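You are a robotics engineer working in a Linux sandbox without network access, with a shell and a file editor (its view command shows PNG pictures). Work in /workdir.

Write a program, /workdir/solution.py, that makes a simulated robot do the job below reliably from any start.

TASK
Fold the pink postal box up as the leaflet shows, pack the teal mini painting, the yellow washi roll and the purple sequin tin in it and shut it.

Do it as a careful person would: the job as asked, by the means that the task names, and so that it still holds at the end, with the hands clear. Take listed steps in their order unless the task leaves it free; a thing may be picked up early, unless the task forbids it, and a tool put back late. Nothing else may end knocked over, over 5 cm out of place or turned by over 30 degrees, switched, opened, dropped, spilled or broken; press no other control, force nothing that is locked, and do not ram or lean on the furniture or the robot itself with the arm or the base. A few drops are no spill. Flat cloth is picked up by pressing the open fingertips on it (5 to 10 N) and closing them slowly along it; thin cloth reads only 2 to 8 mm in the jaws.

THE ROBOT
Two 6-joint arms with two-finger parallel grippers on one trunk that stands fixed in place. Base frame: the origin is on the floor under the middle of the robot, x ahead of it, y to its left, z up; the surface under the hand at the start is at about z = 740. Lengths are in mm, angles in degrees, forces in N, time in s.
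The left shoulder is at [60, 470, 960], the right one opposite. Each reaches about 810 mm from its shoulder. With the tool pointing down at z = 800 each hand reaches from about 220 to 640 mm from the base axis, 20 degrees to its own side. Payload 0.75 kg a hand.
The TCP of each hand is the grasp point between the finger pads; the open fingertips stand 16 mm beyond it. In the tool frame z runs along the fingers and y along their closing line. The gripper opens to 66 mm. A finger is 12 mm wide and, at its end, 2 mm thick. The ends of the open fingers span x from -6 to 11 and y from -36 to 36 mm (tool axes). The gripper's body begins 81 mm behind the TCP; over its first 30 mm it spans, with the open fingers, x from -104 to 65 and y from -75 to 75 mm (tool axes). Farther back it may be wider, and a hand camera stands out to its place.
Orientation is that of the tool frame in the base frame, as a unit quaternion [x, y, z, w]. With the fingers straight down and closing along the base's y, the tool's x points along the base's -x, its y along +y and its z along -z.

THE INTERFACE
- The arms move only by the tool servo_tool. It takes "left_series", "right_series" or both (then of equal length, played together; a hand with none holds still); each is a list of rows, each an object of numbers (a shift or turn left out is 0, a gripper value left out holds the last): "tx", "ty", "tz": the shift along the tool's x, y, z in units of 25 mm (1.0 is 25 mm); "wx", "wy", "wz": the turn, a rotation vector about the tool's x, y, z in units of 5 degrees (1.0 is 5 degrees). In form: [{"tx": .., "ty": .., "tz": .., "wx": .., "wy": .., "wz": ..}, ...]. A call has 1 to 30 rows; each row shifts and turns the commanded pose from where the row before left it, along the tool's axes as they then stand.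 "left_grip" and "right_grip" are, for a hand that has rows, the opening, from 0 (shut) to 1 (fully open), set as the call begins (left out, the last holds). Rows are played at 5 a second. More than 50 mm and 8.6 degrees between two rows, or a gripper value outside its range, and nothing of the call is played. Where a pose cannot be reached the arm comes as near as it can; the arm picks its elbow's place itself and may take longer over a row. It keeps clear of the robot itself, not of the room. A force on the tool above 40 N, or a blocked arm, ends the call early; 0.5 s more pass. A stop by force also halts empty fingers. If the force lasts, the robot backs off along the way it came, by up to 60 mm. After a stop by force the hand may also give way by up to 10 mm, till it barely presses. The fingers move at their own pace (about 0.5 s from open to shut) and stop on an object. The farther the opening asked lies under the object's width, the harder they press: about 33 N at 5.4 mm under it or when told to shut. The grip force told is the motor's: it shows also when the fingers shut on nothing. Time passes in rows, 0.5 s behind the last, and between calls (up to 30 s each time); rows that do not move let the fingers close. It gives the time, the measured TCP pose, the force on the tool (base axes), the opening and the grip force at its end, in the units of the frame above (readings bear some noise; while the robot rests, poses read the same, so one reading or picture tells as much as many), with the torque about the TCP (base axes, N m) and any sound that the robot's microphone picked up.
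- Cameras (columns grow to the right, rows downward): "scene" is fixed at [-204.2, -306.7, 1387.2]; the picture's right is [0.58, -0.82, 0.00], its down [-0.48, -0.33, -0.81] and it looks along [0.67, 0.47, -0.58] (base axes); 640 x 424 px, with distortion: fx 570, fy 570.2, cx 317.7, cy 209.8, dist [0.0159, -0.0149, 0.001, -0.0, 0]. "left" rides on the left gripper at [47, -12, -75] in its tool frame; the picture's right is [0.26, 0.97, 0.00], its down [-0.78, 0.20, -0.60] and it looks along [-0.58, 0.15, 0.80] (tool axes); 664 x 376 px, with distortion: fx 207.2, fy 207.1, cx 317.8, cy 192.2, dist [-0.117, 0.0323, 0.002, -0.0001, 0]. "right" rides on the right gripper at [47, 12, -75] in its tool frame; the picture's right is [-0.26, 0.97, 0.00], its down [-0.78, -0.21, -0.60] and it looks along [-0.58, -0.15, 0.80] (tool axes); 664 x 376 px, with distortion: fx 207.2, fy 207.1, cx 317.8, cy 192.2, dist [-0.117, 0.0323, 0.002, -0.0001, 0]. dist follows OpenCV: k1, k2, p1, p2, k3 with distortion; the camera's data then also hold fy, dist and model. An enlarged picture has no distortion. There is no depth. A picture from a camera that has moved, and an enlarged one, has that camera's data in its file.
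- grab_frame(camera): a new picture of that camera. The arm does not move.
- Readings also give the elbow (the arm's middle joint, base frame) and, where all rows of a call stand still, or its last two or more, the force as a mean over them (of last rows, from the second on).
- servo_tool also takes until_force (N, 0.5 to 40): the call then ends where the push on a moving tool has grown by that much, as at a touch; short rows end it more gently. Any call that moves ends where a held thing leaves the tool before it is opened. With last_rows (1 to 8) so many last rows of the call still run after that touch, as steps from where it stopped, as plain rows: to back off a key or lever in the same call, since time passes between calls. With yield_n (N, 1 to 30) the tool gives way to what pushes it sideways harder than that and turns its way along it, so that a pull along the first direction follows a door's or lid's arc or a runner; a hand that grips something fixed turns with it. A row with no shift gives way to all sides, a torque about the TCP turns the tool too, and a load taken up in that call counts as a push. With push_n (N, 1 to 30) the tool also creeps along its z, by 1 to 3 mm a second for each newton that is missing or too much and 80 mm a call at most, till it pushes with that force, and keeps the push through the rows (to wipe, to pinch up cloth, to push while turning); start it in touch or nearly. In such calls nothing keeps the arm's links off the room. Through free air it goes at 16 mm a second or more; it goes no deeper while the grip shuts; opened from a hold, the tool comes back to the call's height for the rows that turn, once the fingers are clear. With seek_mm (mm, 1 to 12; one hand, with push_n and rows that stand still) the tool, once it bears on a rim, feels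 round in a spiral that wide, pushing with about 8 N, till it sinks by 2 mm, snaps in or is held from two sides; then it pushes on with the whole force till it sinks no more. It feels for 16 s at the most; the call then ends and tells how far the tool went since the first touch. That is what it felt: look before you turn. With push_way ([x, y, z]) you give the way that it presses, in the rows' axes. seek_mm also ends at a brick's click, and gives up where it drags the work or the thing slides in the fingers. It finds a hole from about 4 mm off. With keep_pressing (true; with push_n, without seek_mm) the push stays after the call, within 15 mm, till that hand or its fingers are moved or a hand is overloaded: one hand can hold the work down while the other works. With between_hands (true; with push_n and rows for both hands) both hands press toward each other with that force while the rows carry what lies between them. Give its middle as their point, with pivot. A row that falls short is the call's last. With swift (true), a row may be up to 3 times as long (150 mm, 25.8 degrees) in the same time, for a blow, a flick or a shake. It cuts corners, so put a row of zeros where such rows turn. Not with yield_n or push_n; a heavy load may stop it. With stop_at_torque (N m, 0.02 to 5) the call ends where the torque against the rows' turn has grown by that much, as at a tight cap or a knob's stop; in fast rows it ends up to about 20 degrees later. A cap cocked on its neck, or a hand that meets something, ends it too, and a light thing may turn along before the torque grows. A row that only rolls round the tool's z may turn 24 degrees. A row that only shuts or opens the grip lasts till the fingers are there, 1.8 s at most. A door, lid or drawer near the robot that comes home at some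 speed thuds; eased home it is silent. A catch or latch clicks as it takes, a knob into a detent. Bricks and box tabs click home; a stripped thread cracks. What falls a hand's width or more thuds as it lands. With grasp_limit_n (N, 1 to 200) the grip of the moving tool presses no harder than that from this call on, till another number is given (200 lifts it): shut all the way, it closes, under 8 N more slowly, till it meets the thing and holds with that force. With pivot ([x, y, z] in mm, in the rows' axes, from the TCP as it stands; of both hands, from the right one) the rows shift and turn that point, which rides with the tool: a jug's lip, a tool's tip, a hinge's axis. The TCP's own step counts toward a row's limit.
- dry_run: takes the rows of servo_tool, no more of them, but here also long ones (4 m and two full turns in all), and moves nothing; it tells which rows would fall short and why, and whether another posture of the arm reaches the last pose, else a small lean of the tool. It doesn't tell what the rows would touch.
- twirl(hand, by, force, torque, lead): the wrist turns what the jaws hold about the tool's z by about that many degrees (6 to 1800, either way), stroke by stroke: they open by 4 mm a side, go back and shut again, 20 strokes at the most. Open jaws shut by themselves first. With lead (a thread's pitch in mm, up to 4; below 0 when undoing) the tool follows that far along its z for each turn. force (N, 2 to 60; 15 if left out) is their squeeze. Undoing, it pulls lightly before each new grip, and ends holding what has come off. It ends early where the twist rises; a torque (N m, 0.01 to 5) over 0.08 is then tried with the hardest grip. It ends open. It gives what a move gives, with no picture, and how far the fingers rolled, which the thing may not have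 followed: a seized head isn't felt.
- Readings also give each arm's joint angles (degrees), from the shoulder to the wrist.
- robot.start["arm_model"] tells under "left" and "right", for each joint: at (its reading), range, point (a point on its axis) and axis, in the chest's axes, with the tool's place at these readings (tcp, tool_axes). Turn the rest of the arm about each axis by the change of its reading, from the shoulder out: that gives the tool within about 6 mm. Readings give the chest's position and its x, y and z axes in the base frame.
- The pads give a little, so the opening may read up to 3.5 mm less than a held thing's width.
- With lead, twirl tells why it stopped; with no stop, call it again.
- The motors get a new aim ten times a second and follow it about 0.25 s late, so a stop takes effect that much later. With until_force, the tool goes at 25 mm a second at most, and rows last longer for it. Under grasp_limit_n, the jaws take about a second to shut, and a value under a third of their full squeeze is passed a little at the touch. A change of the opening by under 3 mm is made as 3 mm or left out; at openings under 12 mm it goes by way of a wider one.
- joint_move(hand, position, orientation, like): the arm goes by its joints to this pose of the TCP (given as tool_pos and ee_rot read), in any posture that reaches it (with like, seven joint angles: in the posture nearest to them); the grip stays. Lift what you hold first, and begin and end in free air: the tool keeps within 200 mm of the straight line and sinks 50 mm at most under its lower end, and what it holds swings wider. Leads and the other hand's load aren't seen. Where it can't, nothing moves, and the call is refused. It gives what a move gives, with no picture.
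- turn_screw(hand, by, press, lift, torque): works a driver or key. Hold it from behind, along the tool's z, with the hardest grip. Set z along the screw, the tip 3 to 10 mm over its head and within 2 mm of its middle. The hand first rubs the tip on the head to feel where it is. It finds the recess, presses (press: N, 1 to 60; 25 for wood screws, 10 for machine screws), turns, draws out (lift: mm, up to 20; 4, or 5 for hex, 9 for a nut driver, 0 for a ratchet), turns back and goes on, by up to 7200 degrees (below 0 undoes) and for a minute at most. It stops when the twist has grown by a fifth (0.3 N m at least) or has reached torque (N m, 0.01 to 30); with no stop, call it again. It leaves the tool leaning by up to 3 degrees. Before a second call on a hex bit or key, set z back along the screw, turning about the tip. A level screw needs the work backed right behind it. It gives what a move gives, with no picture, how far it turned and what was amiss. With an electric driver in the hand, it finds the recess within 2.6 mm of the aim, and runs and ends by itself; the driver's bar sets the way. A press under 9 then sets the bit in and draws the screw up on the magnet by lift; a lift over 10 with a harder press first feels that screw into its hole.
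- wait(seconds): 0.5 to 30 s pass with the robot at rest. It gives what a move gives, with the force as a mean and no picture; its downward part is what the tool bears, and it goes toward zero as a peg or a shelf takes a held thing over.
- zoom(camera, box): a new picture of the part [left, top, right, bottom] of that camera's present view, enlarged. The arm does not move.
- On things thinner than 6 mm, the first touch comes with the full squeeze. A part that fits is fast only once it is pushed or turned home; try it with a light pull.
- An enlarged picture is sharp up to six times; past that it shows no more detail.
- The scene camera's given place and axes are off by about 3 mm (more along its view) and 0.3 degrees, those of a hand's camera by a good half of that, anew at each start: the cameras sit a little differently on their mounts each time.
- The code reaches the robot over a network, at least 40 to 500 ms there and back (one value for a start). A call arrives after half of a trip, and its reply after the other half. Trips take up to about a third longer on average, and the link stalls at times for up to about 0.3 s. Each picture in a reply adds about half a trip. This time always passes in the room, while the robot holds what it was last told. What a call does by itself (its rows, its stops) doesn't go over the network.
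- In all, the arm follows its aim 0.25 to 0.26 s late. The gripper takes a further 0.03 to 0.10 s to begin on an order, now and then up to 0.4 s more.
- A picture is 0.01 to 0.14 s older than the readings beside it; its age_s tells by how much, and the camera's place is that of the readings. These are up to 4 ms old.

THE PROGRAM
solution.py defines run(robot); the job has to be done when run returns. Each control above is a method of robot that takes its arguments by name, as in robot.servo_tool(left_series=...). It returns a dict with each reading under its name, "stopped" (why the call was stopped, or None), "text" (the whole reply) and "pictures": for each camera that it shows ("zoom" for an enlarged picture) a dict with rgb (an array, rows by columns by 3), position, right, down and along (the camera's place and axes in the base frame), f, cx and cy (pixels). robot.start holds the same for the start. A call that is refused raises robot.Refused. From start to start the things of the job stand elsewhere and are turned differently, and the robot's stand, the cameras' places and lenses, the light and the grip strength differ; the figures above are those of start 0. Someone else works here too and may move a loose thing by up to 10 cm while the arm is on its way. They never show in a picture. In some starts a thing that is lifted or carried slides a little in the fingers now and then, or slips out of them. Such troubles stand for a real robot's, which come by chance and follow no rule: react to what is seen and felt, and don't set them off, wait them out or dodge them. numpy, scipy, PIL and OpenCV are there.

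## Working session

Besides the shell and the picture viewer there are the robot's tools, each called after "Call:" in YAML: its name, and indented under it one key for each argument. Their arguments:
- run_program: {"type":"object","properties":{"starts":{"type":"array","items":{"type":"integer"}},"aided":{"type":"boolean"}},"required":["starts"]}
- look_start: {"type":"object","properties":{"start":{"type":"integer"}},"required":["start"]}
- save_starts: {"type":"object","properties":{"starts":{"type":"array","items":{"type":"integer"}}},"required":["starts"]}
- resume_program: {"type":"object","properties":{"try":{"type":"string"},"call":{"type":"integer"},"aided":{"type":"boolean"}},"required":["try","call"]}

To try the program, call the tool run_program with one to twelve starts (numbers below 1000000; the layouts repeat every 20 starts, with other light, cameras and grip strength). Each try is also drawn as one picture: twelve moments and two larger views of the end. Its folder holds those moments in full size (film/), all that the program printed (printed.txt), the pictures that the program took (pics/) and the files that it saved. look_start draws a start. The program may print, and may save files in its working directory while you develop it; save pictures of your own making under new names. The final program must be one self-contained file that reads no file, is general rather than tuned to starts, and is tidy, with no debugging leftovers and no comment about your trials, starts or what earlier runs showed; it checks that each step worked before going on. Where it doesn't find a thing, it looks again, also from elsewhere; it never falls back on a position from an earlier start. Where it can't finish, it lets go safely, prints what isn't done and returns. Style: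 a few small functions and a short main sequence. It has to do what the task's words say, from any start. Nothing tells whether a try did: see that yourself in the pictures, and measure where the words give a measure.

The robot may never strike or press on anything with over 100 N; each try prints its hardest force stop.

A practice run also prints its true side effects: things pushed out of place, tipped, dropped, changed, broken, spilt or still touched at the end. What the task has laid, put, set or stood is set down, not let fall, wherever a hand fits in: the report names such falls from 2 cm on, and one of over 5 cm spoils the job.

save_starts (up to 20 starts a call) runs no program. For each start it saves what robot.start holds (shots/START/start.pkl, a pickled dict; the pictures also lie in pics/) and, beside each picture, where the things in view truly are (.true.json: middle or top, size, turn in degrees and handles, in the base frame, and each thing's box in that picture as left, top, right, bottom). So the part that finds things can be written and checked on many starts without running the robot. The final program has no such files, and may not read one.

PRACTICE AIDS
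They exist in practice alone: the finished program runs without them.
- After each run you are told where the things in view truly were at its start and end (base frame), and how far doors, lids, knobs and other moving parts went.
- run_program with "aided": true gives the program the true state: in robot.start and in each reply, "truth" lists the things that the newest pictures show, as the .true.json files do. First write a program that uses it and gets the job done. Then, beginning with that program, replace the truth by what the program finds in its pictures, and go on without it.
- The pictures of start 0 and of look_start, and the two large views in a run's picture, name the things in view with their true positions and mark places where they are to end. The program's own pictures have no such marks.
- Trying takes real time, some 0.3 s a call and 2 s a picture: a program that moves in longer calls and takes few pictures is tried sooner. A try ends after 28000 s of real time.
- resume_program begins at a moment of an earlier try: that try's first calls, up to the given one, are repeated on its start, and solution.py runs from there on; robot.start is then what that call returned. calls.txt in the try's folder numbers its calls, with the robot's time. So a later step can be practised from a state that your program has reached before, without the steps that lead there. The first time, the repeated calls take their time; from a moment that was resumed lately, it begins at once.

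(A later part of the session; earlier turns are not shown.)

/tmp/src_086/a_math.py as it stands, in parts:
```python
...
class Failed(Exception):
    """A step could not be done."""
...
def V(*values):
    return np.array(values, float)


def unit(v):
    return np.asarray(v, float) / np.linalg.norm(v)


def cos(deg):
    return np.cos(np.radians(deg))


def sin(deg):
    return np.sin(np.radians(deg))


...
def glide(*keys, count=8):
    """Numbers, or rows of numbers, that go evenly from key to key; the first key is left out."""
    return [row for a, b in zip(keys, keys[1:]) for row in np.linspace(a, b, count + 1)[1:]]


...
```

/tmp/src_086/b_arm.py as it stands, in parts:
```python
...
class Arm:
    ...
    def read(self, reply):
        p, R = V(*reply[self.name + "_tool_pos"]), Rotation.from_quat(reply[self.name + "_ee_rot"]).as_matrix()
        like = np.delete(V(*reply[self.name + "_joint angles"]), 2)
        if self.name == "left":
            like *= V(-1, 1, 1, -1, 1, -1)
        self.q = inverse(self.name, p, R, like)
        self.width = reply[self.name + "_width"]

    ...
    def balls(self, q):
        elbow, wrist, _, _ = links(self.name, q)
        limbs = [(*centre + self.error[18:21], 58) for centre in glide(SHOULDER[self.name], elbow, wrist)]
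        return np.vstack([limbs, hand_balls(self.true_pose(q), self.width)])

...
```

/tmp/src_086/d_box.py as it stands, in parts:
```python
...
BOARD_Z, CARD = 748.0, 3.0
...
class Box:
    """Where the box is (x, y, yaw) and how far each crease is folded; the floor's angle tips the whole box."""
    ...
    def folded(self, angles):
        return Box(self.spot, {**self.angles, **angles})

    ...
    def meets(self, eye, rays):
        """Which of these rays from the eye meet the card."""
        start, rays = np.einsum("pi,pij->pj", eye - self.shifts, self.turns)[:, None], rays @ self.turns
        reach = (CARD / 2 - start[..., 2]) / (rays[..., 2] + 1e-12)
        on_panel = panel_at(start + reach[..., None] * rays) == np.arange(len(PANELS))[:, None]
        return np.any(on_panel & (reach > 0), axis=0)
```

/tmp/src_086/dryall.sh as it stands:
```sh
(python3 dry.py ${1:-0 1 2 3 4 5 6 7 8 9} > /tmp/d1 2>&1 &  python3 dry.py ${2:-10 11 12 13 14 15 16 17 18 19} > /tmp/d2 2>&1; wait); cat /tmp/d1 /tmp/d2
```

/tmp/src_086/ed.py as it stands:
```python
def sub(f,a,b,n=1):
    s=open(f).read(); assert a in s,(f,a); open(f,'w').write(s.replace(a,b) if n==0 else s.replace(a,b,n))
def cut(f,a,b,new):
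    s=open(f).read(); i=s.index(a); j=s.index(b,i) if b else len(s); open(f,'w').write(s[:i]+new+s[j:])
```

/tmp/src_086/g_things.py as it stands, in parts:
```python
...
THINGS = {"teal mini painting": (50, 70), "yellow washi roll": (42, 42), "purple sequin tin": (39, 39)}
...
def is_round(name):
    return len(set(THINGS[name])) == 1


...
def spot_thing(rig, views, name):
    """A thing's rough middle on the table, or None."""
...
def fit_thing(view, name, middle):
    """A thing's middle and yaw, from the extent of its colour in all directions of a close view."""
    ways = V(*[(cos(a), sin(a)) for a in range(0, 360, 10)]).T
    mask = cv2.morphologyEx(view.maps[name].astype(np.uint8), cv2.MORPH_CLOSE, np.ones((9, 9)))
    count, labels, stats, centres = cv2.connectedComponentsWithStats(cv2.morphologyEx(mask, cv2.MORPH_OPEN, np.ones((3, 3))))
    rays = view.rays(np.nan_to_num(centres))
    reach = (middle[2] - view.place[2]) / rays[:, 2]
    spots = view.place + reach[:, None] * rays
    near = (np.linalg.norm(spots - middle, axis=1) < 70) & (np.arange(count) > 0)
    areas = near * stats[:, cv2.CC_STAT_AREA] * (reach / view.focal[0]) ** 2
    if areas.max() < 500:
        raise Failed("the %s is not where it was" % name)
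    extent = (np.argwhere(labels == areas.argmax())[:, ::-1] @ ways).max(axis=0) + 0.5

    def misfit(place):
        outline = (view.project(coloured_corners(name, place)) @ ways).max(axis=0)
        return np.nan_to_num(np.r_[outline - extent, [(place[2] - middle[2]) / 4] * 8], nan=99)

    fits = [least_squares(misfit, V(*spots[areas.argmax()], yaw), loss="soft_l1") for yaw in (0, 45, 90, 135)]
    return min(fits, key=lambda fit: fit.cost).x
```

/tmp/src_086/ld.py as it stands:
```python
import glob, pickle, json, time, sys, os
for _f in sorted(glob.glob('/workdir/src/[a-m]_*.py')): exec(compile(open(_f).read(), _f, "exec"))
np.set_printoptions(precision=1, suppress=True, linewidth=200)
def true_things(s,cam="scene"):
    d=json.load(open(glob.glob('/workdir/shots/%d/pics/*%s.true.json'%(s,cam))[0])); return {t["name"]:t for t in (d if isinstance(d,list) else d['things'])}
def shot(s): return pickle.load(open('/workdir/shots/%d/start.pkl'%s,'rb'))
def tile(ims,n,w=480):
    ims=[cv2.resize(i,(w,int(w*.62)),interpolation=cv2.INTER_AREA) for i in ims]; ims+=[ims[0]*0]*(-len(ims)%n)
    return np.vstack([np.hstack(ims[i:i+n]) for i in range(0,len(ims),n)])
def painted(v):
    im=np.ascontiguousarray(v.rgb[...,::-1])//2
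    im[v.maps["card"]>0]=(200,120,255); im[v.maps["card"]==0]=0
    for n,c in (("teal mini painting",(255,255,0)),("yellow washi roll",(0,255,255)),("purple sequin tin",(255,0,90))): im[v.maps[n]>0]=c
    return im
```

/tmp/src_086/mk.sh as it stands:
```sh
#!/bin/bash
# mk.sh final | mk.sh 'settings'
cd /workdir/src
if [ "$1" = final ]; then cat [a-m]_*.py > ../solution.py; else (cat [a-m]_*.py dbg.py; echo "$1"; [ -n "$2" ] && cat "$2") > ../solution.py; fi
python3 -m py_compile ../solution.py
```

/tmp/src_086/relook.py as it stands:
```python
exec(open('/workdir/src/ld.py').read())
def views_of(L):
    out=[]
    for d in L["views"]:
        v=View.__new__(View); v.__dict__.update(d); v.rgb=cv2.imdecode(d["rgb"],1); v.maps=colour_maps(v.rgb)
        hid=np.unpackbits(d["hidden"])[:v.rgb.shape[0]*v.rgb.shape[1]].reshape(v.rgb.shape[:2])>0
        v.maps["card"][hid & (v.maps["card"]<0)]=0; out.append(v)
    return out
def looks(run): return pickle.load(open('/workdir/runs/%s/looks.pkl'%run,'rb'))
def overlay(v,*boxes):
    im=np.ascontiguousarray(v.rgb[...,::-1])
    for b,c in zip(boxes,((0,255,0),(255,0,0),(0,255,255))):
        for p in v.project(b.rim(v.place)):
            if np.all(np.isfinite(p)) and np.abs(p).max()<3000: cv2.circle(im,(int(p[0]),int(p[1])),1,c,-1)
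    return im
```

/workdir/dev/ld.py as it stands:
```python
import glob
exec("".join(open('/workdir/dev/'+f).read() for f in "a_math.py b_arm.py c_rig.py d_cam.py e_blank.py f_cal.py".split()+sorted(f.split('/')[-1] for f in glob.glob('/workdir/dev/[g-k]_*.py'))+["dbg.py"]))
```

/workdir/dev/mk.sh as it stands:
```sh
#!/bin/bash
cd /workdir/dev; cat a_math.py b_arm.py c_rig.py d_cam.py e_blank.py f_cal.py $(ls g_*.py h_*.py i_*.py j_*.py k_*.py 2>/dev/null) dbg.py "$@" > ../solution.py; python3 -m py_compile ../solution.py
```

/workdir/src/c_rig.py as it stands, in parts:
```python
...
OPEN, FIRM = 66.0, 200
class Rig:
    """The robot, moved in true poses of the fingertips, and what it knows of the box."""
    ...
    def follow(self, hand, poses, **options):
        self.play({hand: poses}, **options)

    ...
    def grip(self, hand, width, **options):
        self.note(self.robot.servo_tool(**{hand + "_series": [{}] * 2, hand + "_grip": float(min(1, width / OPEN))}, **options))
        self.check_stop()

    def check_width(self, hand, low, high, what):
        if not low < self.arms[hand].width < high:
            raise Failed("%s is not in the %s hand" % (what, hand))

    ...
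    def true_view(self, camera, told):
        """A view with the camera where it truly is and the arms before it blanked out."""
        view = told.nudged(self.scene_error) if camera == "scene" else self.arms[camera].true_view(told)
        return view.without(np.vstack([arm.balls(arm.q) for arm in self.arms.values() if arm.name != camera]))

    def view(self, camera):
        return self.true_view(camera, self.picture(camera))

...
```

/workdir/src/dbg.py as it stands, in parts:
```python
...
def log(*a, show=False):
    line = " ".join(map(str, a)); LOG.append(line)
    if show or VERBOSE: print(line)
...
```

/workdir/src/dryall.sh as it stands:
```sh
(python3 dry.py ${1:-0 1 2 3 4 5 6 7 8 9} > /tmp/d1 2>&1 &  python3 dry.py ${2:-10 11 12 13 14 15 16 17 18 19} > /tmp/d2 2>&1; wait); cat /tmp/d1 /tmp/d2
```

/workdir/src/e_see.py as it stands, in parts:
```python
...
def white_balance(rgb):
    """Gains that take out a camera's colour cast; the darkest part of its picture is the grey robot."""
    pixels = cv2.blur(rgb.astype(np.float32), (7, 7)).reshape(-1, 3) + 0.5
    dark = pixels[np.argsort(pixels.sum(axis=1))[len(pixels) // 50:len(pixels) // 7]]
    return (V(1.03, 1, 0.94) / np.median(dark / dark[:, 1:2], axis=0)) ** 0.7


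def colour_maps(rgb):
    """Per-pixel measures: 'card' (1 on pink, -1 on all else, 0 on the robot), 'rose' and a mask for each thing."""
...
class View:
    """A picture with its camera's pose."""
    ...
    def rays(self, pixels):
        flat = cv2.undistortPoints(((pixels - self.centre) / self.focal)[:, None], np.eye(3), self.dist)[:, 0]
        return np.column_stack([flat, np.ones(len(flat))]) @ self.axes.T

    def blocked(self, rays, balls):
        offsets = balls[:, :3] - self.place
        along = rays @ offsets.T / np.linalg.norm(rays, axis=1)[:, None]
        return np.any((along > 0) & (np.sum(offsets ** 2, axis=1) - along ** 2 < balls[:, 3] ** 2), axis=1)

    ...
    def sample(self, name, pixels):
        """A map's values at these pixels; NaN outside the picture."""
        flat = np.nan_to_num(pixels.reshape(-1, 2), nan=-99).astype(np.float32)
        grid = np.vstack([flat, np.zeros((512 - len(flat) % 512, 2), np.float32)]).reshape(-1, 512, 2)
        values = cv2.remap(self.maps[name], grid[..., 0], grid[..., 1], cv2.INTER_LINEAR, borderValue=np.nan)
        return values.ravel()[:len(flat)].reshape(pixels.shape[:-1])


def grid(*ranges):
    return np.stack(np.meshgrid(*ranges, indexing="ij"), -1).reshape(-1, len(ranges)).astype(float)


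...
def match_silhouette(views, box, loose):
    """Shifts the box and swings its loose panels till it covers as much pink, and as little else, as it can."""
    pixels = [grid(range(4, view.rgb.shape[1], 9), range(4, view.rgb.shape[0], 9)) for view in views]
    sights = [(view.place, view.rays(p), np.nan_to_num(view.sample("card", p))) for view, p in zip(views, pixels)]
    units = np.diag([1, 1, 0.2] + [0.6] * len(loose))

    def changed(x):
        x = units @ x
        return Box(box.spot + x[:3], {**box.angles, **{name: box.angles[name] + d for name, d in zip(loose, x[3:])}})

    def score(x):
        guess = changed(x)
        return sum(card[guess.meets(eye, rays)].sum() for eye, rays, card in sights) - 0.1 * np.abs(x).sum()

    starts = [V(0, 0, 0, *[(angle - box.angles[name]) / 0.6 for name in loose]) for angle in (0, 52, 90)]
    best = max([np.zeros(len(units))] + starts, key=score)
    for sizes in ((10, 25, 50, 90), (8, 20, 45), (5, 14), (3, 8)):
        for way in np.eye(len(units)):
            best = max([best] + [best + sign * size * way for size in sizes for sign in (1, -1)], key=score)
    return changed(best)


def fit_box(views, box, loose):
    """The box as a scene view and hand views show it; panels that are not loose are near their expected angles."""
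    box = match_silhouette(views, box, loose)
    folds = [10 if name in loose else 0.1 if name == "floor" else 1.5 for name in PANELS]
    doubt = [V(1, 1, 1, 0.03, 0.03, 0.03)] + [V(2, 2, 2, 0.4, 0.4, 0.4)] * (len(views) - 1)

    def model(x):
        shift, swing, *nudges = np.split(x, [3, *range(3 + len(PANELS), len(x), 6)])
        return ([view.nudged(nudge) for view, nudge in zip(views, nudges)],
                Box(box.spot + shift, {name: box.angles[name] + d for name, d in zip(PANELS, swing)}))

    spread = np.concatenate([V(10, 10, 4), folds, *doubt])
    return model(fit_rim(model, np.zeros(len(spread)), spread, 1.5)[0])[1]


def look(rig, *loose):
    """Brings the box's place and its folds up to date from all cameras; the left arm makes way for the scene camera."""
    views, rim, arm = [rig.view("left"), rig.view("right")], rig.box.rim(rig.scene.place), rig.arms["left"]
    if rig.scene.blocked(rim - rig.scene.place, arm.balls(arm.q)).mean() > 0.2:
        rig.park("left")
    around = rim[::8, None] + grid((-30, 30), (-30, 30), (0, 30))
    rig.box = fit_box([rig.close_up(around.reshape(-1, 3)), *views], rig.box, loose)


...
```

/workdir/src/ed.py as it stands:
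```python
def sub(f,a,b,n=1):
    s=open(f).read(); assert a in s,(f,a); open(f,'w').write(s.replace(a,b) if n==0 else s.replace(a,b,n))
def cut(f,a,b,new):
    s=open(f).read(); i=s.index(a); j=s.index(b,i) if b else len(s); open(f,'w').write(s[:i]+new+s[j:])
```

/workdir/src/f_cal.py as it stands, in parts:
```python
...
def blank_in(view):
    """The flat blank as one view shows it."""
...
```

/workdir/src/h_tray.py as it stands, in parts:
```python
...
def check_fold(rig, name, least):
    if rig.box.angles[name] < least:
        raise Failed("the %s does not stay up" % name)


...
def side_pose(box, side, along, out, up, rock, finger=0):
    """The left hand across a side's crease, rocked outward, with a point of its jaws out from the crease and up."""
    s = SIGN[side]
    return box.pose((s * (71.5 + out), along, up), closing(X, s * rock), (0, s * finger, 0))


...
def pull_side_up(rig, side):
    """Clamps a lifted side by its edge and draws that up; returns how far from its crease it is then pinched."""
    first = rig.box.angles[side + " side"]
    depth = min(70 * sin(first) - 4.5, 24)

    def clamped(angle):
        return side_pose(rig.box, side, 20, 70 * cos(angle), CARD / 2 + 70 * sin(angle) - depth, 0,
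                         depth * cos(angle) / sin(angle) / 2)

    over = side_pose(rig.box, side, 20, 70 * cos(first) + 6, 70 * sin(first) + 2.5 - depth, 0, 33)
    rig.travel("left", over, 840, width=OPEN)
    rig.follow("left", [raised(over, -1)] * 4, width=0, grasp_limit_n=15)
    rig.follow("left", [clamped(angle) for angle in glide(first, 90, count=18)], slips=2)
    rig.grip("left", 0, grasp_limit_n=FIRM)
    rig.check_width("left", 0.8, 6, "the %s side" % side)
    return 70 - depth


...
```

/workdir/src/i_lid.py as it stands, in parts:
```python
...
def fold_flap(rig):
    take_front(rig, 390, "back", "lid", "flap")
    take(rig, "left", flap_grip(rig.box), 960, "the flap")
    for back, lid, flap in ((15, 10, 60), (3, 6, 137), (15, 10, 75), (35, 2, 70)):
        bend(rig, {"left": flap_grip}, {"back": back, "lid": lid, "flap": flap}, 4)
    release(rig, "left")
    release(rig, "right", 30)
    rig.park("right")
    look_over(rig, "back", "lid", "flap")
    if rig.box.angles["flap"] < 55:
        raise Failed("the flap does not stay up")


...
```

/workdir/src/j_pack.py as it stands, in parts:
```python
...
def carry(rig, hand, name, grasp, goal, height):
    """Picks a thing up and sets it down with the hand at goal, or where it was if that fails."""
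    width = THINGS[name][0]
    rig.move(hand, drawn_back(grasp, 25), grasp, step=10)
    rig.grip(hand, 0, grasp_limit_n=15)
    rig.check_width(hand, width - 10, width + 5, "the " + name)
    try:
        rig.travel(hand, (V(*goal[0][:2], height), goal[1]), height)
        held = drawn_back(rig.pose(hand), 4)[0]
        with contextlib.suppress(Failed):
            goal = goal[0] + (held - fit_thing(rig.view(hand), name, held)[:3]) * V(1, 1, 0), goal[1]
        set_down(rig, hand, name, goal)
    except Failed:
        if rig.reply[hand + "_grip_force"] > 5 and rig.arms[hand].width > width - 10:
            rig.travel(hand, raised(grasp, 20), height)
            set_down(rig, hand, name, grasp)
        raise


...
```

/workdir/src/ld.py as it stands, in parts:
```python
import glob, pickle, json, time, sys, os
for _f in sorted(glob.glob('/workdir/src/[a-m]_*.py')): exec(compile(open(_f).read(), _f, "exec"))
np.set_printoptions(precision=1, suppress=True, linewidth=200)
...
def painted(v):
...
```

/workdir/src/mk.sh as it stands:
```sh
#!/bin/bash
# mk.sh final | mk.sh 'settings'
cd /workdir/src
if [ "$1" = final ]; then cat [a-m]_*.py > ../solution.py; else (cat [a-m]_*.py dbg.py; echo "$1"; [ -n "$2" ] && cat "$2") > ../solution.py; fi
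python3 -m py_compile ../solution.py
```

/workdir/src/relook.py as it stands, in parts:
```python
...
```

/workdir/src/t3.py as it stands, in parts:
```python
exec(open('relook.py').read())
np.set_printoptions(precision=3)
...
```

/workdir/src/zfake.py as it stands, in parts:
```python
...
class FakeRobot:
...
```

```bash
cd /workdir/src && python3 - <<'E'
exec(open('ed.py').read())
cut('e_see.py','    starts = [V(0, 0, 0','def fit_box','''    def climb(x):
        for sizes in ((10, 25, 50, 90), (8, 20, 45), (5, 14), (3, 8)):
            for way in np.eye(len(units)):
                x = max([x] + [x + sign * size * way for size in sizes for sign in (1, -1)], key=score)
        return x

    others = [V(0, 0, 0, *[(angle - box.angles[name]) / 0.6 for name in loose]) for angle in (0, 52, 90)]
    return changed(max(climb(np.zeros(len(units))), climb(max(others, key=score)), key=score))


''')
sub('e_see.py','grid((-30, 30), (-30, 30), (0, 30))','grid((-30, 30), (-30, 30), (-20, 30))')
sub('i_lid.py','(35, 2, 70)','(22, 2, 70)')
sub('g_things.py','if areas.max() < 500:','if areas.sum() < 500:')
sub('g_things.py','np.argwhere(labels == areas.argmax())','np.argwhere(areas[labels] > areas.max() / 8)')
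sub('j_pack.py','''            goal = goal[0] + (held - fit_thing(rig.view(hand), name, held)[:3]) * V(1, 1, 0), goal[1]
''','''            slid = (fit_thing(rig.view(hand), name, held)[:3] - held) @ goal[1][:, 0]
            goal = goal[0] - np.clip(slid, -12, 12) * goal[1][:, 0] * V(1, 1, 0), goal[1]
''')
sub('relook.py','def views_of(L):','''def gains_of(run): return {c: white_balance(cv2.imread('/workdir/runs/%s/pics/000_%s.png' % (run, c))[..., ::-1]) for c in ('scene', 'left', 'right')}
def views_of(L,G=(1,1,1)):''')
sub('relook.py','for d in L["views"]:','for d,g in zip(L["views"],G):')
sub('relook.py','colour_maps(v.rgb)','colour_maps(v.rgb*g)')
E
cat > reg.py <<'E'
exec(open('relook.py').read())
import re
E=[];TH=[];t0=time.process_time()
for run in sum([sorted(glob.glob('/workdir/runs/%s*'%p)) for p in sys.argv[1:]],[]):
    run=run.split('/')[-1]; G=gains_of(run); log=open('/workdir/runs/%s/log.txt'%run).read()
    for L in looks(run):
        if L["true"] is None: continue
        if "name" in L:
            hand="left" if os.path.exists('/workdir/runs/%s/pics/%03d_left.png'%(run,L["n"])) else "right" if os.path.exists('/workdir/runs/%s/pics/%03d_right.png'%(run,L["n"])) else {"L":"left","R":"right"}[re.search(r"\[%d\] \S+ ([LR])"%(L["n"]-1),log).group(1)]
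            try: e=fit_thing(views_of(L,[G[hand]])[0],L["name"],L["middle"])-L["true"]; e[3]=0 if is_round(L["name"]) else (e[3]+90)%180-90
            except Failed as x: print(run,L["n"],x); continue
            TH.append(e)
            if np.any(np.abs(e)>(4,4,6,5)): print(run,L["n"],L["name"],e)
            continue
        t=Box(*L["true"])
        try: g=fit_box(views_of(L,G.values()),Box(*L["box"]),L["loose"])
        except Failed as x: print(run,L["n"],x); continue
        e=g.spot-t.spot; a={k:round(g.angles[k]-t.angles[k]) for k in L["loose"]}; E.append([*e,max(map(abs,a.values()))])
        if np.any(np.abs(E[-1])>(3,3,1.2,6)): print(run,L["n"],e,a)
print(len(E),np.sqrt(np.mean(np.square(E),0)),len(TH),np.sqrt(np.mean(np.square(TH),0)),(time.process_time()-t0)/len(E))
E
export OMP_NUM_THREADS=1 OPENBLAS_NUM_THREADS=1; (timeout 570 python3 reg.py 087_start6[279] 086_start45 > /tmp/r1 2>&1 & timeout 570 python3 reg.py 087_start7[07] 086_start42 087_start59 > /tmp/r2 2>&1; wait); cat /tmp/r1 /tmp/r2
```

```text
087_start62 385 [0.6 0.5 0.1] {'back': -1, 'lid': 1, 'flap': -60}
087_start62 393 [0.8 0.2 0.1] {'back': -1, 'lid': 2, 'flap': -25}
087_start62 402 [ 0.3  1.2 -0.4] {'back': 1, 'lid': 0, 'flap': -44}
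087_start62 419 [0.3 0.3 0. ] {'back': -1, 'lid': 1, 'flap': -25}
087_start62 427 [0.2 0.6 0.1] {'back': -1, 'lid': 1, 'flap': -25}
087_start62 453 [ 0.2  0.4 -0.1] {'back': -1, 'lid': 2, 'flap': -26}
086_start45 325 [-0.1 -3.7  0. ] {'back': -4, 'lid': -3, 'flap': 18, 'near wing': 0}
086_start45 330 [ 1.1 -6.4  0.3] {'back': -5, 'lid': -1, 'far wing': 11}
086_start45 345 [ 0.2 -5.3 -0.2] {'back': -7, 'lid': 3, 'flap': 12, 'far wing': 5}
086_start45 350 [ 0.6 -5.1  0. ] {'back': -6, 'lid': 2, 'flap': 10}
086_start45 366 [ 0.5 -6.1 -0.5] {'back': -7, 'lid': 7, 'flap': -1}
086_start45 376 [ 0.7 -6.2 -0.5] {'back': -6, 'lid': 6, 'flap': -60}
086_start45 384 [ 1.3 -5.5 -0.7] {'back': -5, 'lid': 3, 'flap': -50}
086_start45 401 [ 0.8 -5.7 -0.7] {'back': -4, 'lid': 3, 'flap': -44}
086_start45 409 [ 1.5 -8.2  0.5] {'back': -6, 'lid': -1, 'flap': -36}
144 [ 0.4  1.6  0.2 11.3] 27 [1.  1.3 1.5 0.5] 1.4876369177708333
087_start70 464 purple sequin tin [ 4.8  1.2 -5.4  0. ]
086_start42 335 [ 2.8 -2.9  0.5] {'back': -8, 'lid': 8, 'flap': -1, 'near wing': 3}
086_start42 340 [ 2.1 -3.   0.4] {'back': -7, 'lid': 7, 'far wing': -1}
149 [0.6 0.9 0.1 1.9] 68 [1.4 1.4 1.9 0.4] 1.563492030181208
```

```bash
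cd /workdir/src && cat > t2.py <<'E'
exec(open('relook.py').read())
for n in map(int,sys.argv[2:]):
    L=[l for l in looks(sys.argv[1]) if l["n"]==n][0]
    vs=views_of(L,gains_of(sys.argv[1]).values()); b=Box(*L["box"]); t=Box(*L["true"])
    m=match_silhouette(vs,b,L["loose"]); g=fit_box(vs,b,L["loose"])
    def sc(box):
        out=[]
        for v in vs:
            p=grid(range(4, v.rgb.shape[1], 9), range(4, v.rgb.shape[0], 9)); out.append(np.nan_to_num(v.sample("card",p))[box.meets(v.place,v.rays(p))].sum())
        return V(*out)
    print([v.rgb.shape for v in vs])
    for x in (b,t,m,g,t.folded({"flap":11}),t.folded({"flap":45})): print(x.spot,[round(x.angles[k]) for k in L["loose"]],sc(x))
cv2.imwrite('/tmp/o.png',tile([overlay(v,t,g) for v in vs[:2]]+[painted(v) for v in vs[:2]],2,560))
E
python3 t2.py 087_start62 385 419
```

```text
[(422, 640, 3), (376, 664, 3), (376, 664, 3)]
[390.2  73.1  -0.2] [35, 2, 70] [732.  64. 152.]
[389.2  72.6  -0.1] [18, 0, 71] [1163.  125.  155.]
[390.2  76.1   1.4] [15, 15, 11] [1128.  116.  154.]
[389.9  73.1   0. ] [17, 1, 11] [1131.   91.  155.]
[389.2  72.6  -0.1] [18, 0, 11] [1134.   91.  155.]
[389.2  72.6  -0.1] [18, 0, 45] [1156.  124.  155.]
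[(422, 640, 3), (376, 664, 3), (376, 664, 3)]
[388.3  73.2  -0. ] [35, 2, 70] [749.  63. 158.]
[387.5  73.1  -0.1] [16, 0, 75] [1204.  124.  159.]
[385.3  73.2  -1. ] [14, 1, 47] [1197.  124.  157.]
[387.8  73.4  -0. ] [15, 1, 51] [1196.  126.  159.]
[387.5  73.1  -0.1] [16, 0, 11] [1177.   97.  159.]
[387.5  73.1  -0.1] [16, 0, 45] [1197.  124.  159.]
```

```bash
cd /workdir/src && python3 - <<'E'
exec(open('ed.py').read())
sub('e_see.py','''            for way in np.eye(len(units)):
                x = max''','''            for way in (*axes[3:], *(axes[3:-1] - 1.6 * axes[4:]) / 2, *axes[:3]):
                x = max''')
sub('e_see.py','''    units = np.diag([1, 1, 0.2] + [0.6] * len(loose))
''','''    units, axes = V(1, 1, 0.2, *[0.6] * len(loose)), np.eye(3 + len(loose))
''')
sub('e_see.py','x = units @ x','x = units * x')
sub('e_see.py','''    def climb(x):
''','''    def climb(x, ways):
''')
sub('e_see.py','for way in (*axes[3:], *(axes[3:-1] - 1.6 * axes[4:]) / 2, *axes[:3]):','for way in ways:')
sub('e_see.py','''    return changed(max(climb(np.zeros(len(units))), climb(max(others, key=score)), key=score))''','''    shifts, swings = list(axes[:3]), [*axes[3:], *(axes[3:-1] / 2 - 0.8 * axes[4:])]
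    return changed(max(climb(0 * units, swings + shifts), climb(max([0 * units] + others, key=score), shifts + swings), key=score))''')
sub('i_lid.py','''    if rig.box.angles["flap"] < 55:
        raise Failed("the flap does not stay up")
''','''    check_fold(rig, "flap", 35)
''')
E
export OMP_NUM_THREADS=1 OPENBLAS_NUM_THREADS=1; (timeout 570 python3 reg.py 087_start6[2793] 086_start45 > /tmp/r1 2>&1 & timeout 570 python3 reg.py 087_start66 086_start42 086_start57 086_start19 > /tmp/r2 2>&1; wait); cat /tmp/r1 /tmp/r2
```

```text
087_start62 393 [0.5 1.  0.1] {'back': -1, 'lid': 1, 'flap': -26}
087_start62 402 [ 0.3  1.3 -0.4] {'back': 1, 'lid': 0, 'flap': -27}
087_start63 335 [0.2 3.3 0.1] {'back': 5, 'lid': -4, 'far wing': -1}
087_start63 350 [1.9 3.8 0.1] {'back': 2, 'lid': -6, 'flap': 0, 'far wing': 1}
087_start63 355 [2.5 6.5 0.2] {'back': 6, 'lid': -9, 'flap': 0}
087_start69 238 [-0.1  0.5 -0.1] {'front': 1, 'top': -7, 'inner': 7}
086_start45 325 [ 0.  -3.7  0.1] {'back': -3, 'lid': -3, 'flap': 17, 'near wing': 1}
086_start45 330 [ 1.1 -6.4  0.3] {'back': -5, 'lid': -1, 'far wing': 11}
086_start45 345 [ 0.2 -5.3 -0.1] {'back': -7, 'lid': 3, 'flap': 10, 'far wing': 5}
086_start45 350 [ 0.7 -5.4  0. ] {'back': -6, 'lid': 1, 'flap': 11}
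086_start45 366 [ 0.7 -6.1 -0.5] {'back': -2, 'lid': -1, 'flap': -1}
086_start45 376 [ 0.7 -6.3 -0.5] {'back': -9, 'lid': 10, 'flap': -41}
086_start45 384 [ 1.3 -5.6 -0.7] {'back': -5, 'lid': 3, 'flap': -36}
086_start45 401 [ 0.9 -5.6 -0.8] {'back': -4, 'lid': 2, 'flap': -24}
086_start45 409 [ 0.8 -8.2  1.1] {'back': -5, 'lid': -4, 'flap': -10}
183 [0.5 1.6 0.2 5.9] 45 [1.  1.2 1.6 0.4] 1.5540252151311478
087_start66 332 [ 0.4 -0.5  0.1] {'back': -1, 'lid': 1, 'flap': 0, 'near wing': 17}
086_start42 335 [ 2.8 -2.9  0.5] {'back': -8, 'lid': 8, 'flap': -1, 'near wing': 4}
086_start42 340 [ 2.7 -2.9  0.5] {'back': -7, 'lid': 8, 'far wing': -1}
086_start57 293 [-0.5 -4.4  0.6] {'back': -1, 'lid': 1, 'near wing': 8}
086_start57 307 [ 0.6 -4.4  0. ] {'back': -4, 'lid': 2, 'flap': 6, 'near wing': 4}
086_start57 312 [ 0.9 -3.6  0.4] {'back': -4, 'lid': 6, 'far wing': -2}
086_start57 327 [ 1.1 -3.5  0.4] {'back': -4, 'lid': 5, 'flap': -4, 'far wing': 0}
086_start57 352 [-0.8 -3.1  0.1] {'back': 1}
086_start57 466 purple sequin tin [ 4.2  0.9 -5.1  0. ]
086_start19 221 [0.6 0.6 0.2] {'front': 0, 'top': -7, 'inner': 7}
142 [0.7 1.2 0.2 2.6] 62 [1.3 1.2 1.9 0.3] 1.641285167309859
```

```bash
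cd /workdir/src && python3 - <<'E'
exec(open('ed.py').read())
sub('h_tray.py','''    def clamped(angle):
        return side_pose(rig.box, side, 20, 70 * cos(angle), CARD / 2 + 70 * sin(angle) - depth, 0,
                         depth * cos(angle) / sin(angle) / 2)
''','''    def clamped(gap):
        out, up = 70 * unit((gap, depth))
        return side_pose(rig.box, side, 20, out, CARD / 2 + up - depth, 0, gap / 2)
''')
sub('h_tray.py','''    rig.follow("left", [clamped(angle) for angle in glide(first, 90, count=18)], slips=2)
    rig.grip("left", 0, grasp_limit_n=FIRM)
    rig.check_width("left", 0.8, 6, "the %s side" % side)
''','''    gap = depth * cos(first) / sin(first)
    rig.follow("left", [clamped(rest) for rest in glide(gap, gap * 0.45, count=24)], slips=2)
    rig.follow("left", [clamped(rest) for rest in glide(gap * 0.45, 0, count=12)], width=0, grasp_limit_n=FIRM, slips=2)
    rig.check_width("left", 0.8, 6, "the %s side" % side)
''')
E
cat > t1.py <<'E'
exec(open('ld.py').read())
exec(open('zfake.py').read())
S=sorted(int(s) for s in os.listdir('/workdir/shots'))[int(sys.argv[1])::2]
for s in S:
    st=shot(s); robot=FakeRobot(); robot.start=st; rig=Rig(robot); T=true_things(s); b=T["pink postal box"]; true=V(*b["centre"][:2],b["yaw"])
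    v=rig.true_view("scene",View(st["pictures"]["scene"],rig.gains["scene"])); out=[]
    try:
        e=blank_in(v).spot-true
        if np.any(np.abs(e)>(22,22,2)): out.append("blank err %s"%e)
    except Failed: out.append("NO BLANK")
    try:
        e=blank_in(rig.true_view("left",View(st["pictures"]["left"],rig.gains["left"]))).spot-true
        if np.any(np.abs(e)>(60,60,9)): out.append("hand err %s"%e)
    except Failed: out.append("nohand")
    rig.home=Box(true)
    for n in THINGS:
        m=spot_thing(rig,[v],n); t=T.get(n)
        if m is None:
            if t and not v.blocked(V(t["centre"])-v.place,np.vstack([a.balls(a.q) for a in rig.arms.values()]))[0]: out.append("miss "+n[:4])
        elif not t or np.linalg.norm(m-t["centre"])>32: out.append("WRONG %s %s"%(n[:4],m-t["centre"] if t else m))
    if out: print(s,*out,end="; ")
E
export OMP_NUM_THREADS=1 OPENBLAS_NUM_THREADS=1; (timeout 570 python3 t1.py 0 > /tmp/r1 2>&1 & timeout 570 python3 t1.py 1 > /tmp/r2 2>&1; wait); cat /tmp/r1 /tmp/r2
```

```text
0 nohand; 2 nohand; 8 nohand; 10 nohand; 12 nohand; 14 nohand; 18 nohand; 20 nohand; 22 nohand; 28 nohand; 30 nohand; 32 WRONG teal [-24. -28.   0.]; 38 nohand; 105 nohand; 109 nohand; 115 nohand; 123 nohand; 125 nohand; 129 nohand; 131 nohand; 145 nohand WRONG teal [-4. 42.  0.]; 149 nohand; 151 nohand; 5 nohand; 9 nohand; 11 nohand; 23 nohand; 29 nohand; 31 nohand; 100 nohand; 104 nohand; 108 nohand; 110 nohand; 114 nohand; 118 nohand; 120 nohand; 122 nohand; 124 nohand; 128 nohand; 134 nohand; 138 nohand; 140 nohand; 142 nohand; 148 nohand; 150 nohand; 158 nohand; 
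```

```bash
cd /workdir/src && bash dryall.sh "2" "17" | cut -c1-200; ./mk.sh 'TRIES=3'
```

```text
2 [464. 196.   0.] rest [ 150.  300. 1080.] [ 270. -400. 1080.] ears [426. 235.] roll [395.  65.] Rt t12/-11>329,0 Lt t0/0>378,224 Ly t36/2>349,20 Ly t0/0>390,249 Rp t0/0>329,-20 Lp t0/0>438,223
     lift_side:58 left pitch -6; lift_side:61 left pitch -5; lift_side:62 left pitch -6; lift_front:215 right pitch -5 | t 1014
17 [350. 184.   0.] rest [ 270.  490. 1080.] [ 160. -260. 1060.] ears [392. 235.] roll [395.  65.] Rt t0/0>320,0 Lt t0/0>338,224 Ry t0/0>300,0 Ly t0/0>350,249 Rp t0/0>280,-20 Lp t0/0>398,223
     lift_front:215 right pitch -6; lift_front:217 right pitch -1 | t 1005
```

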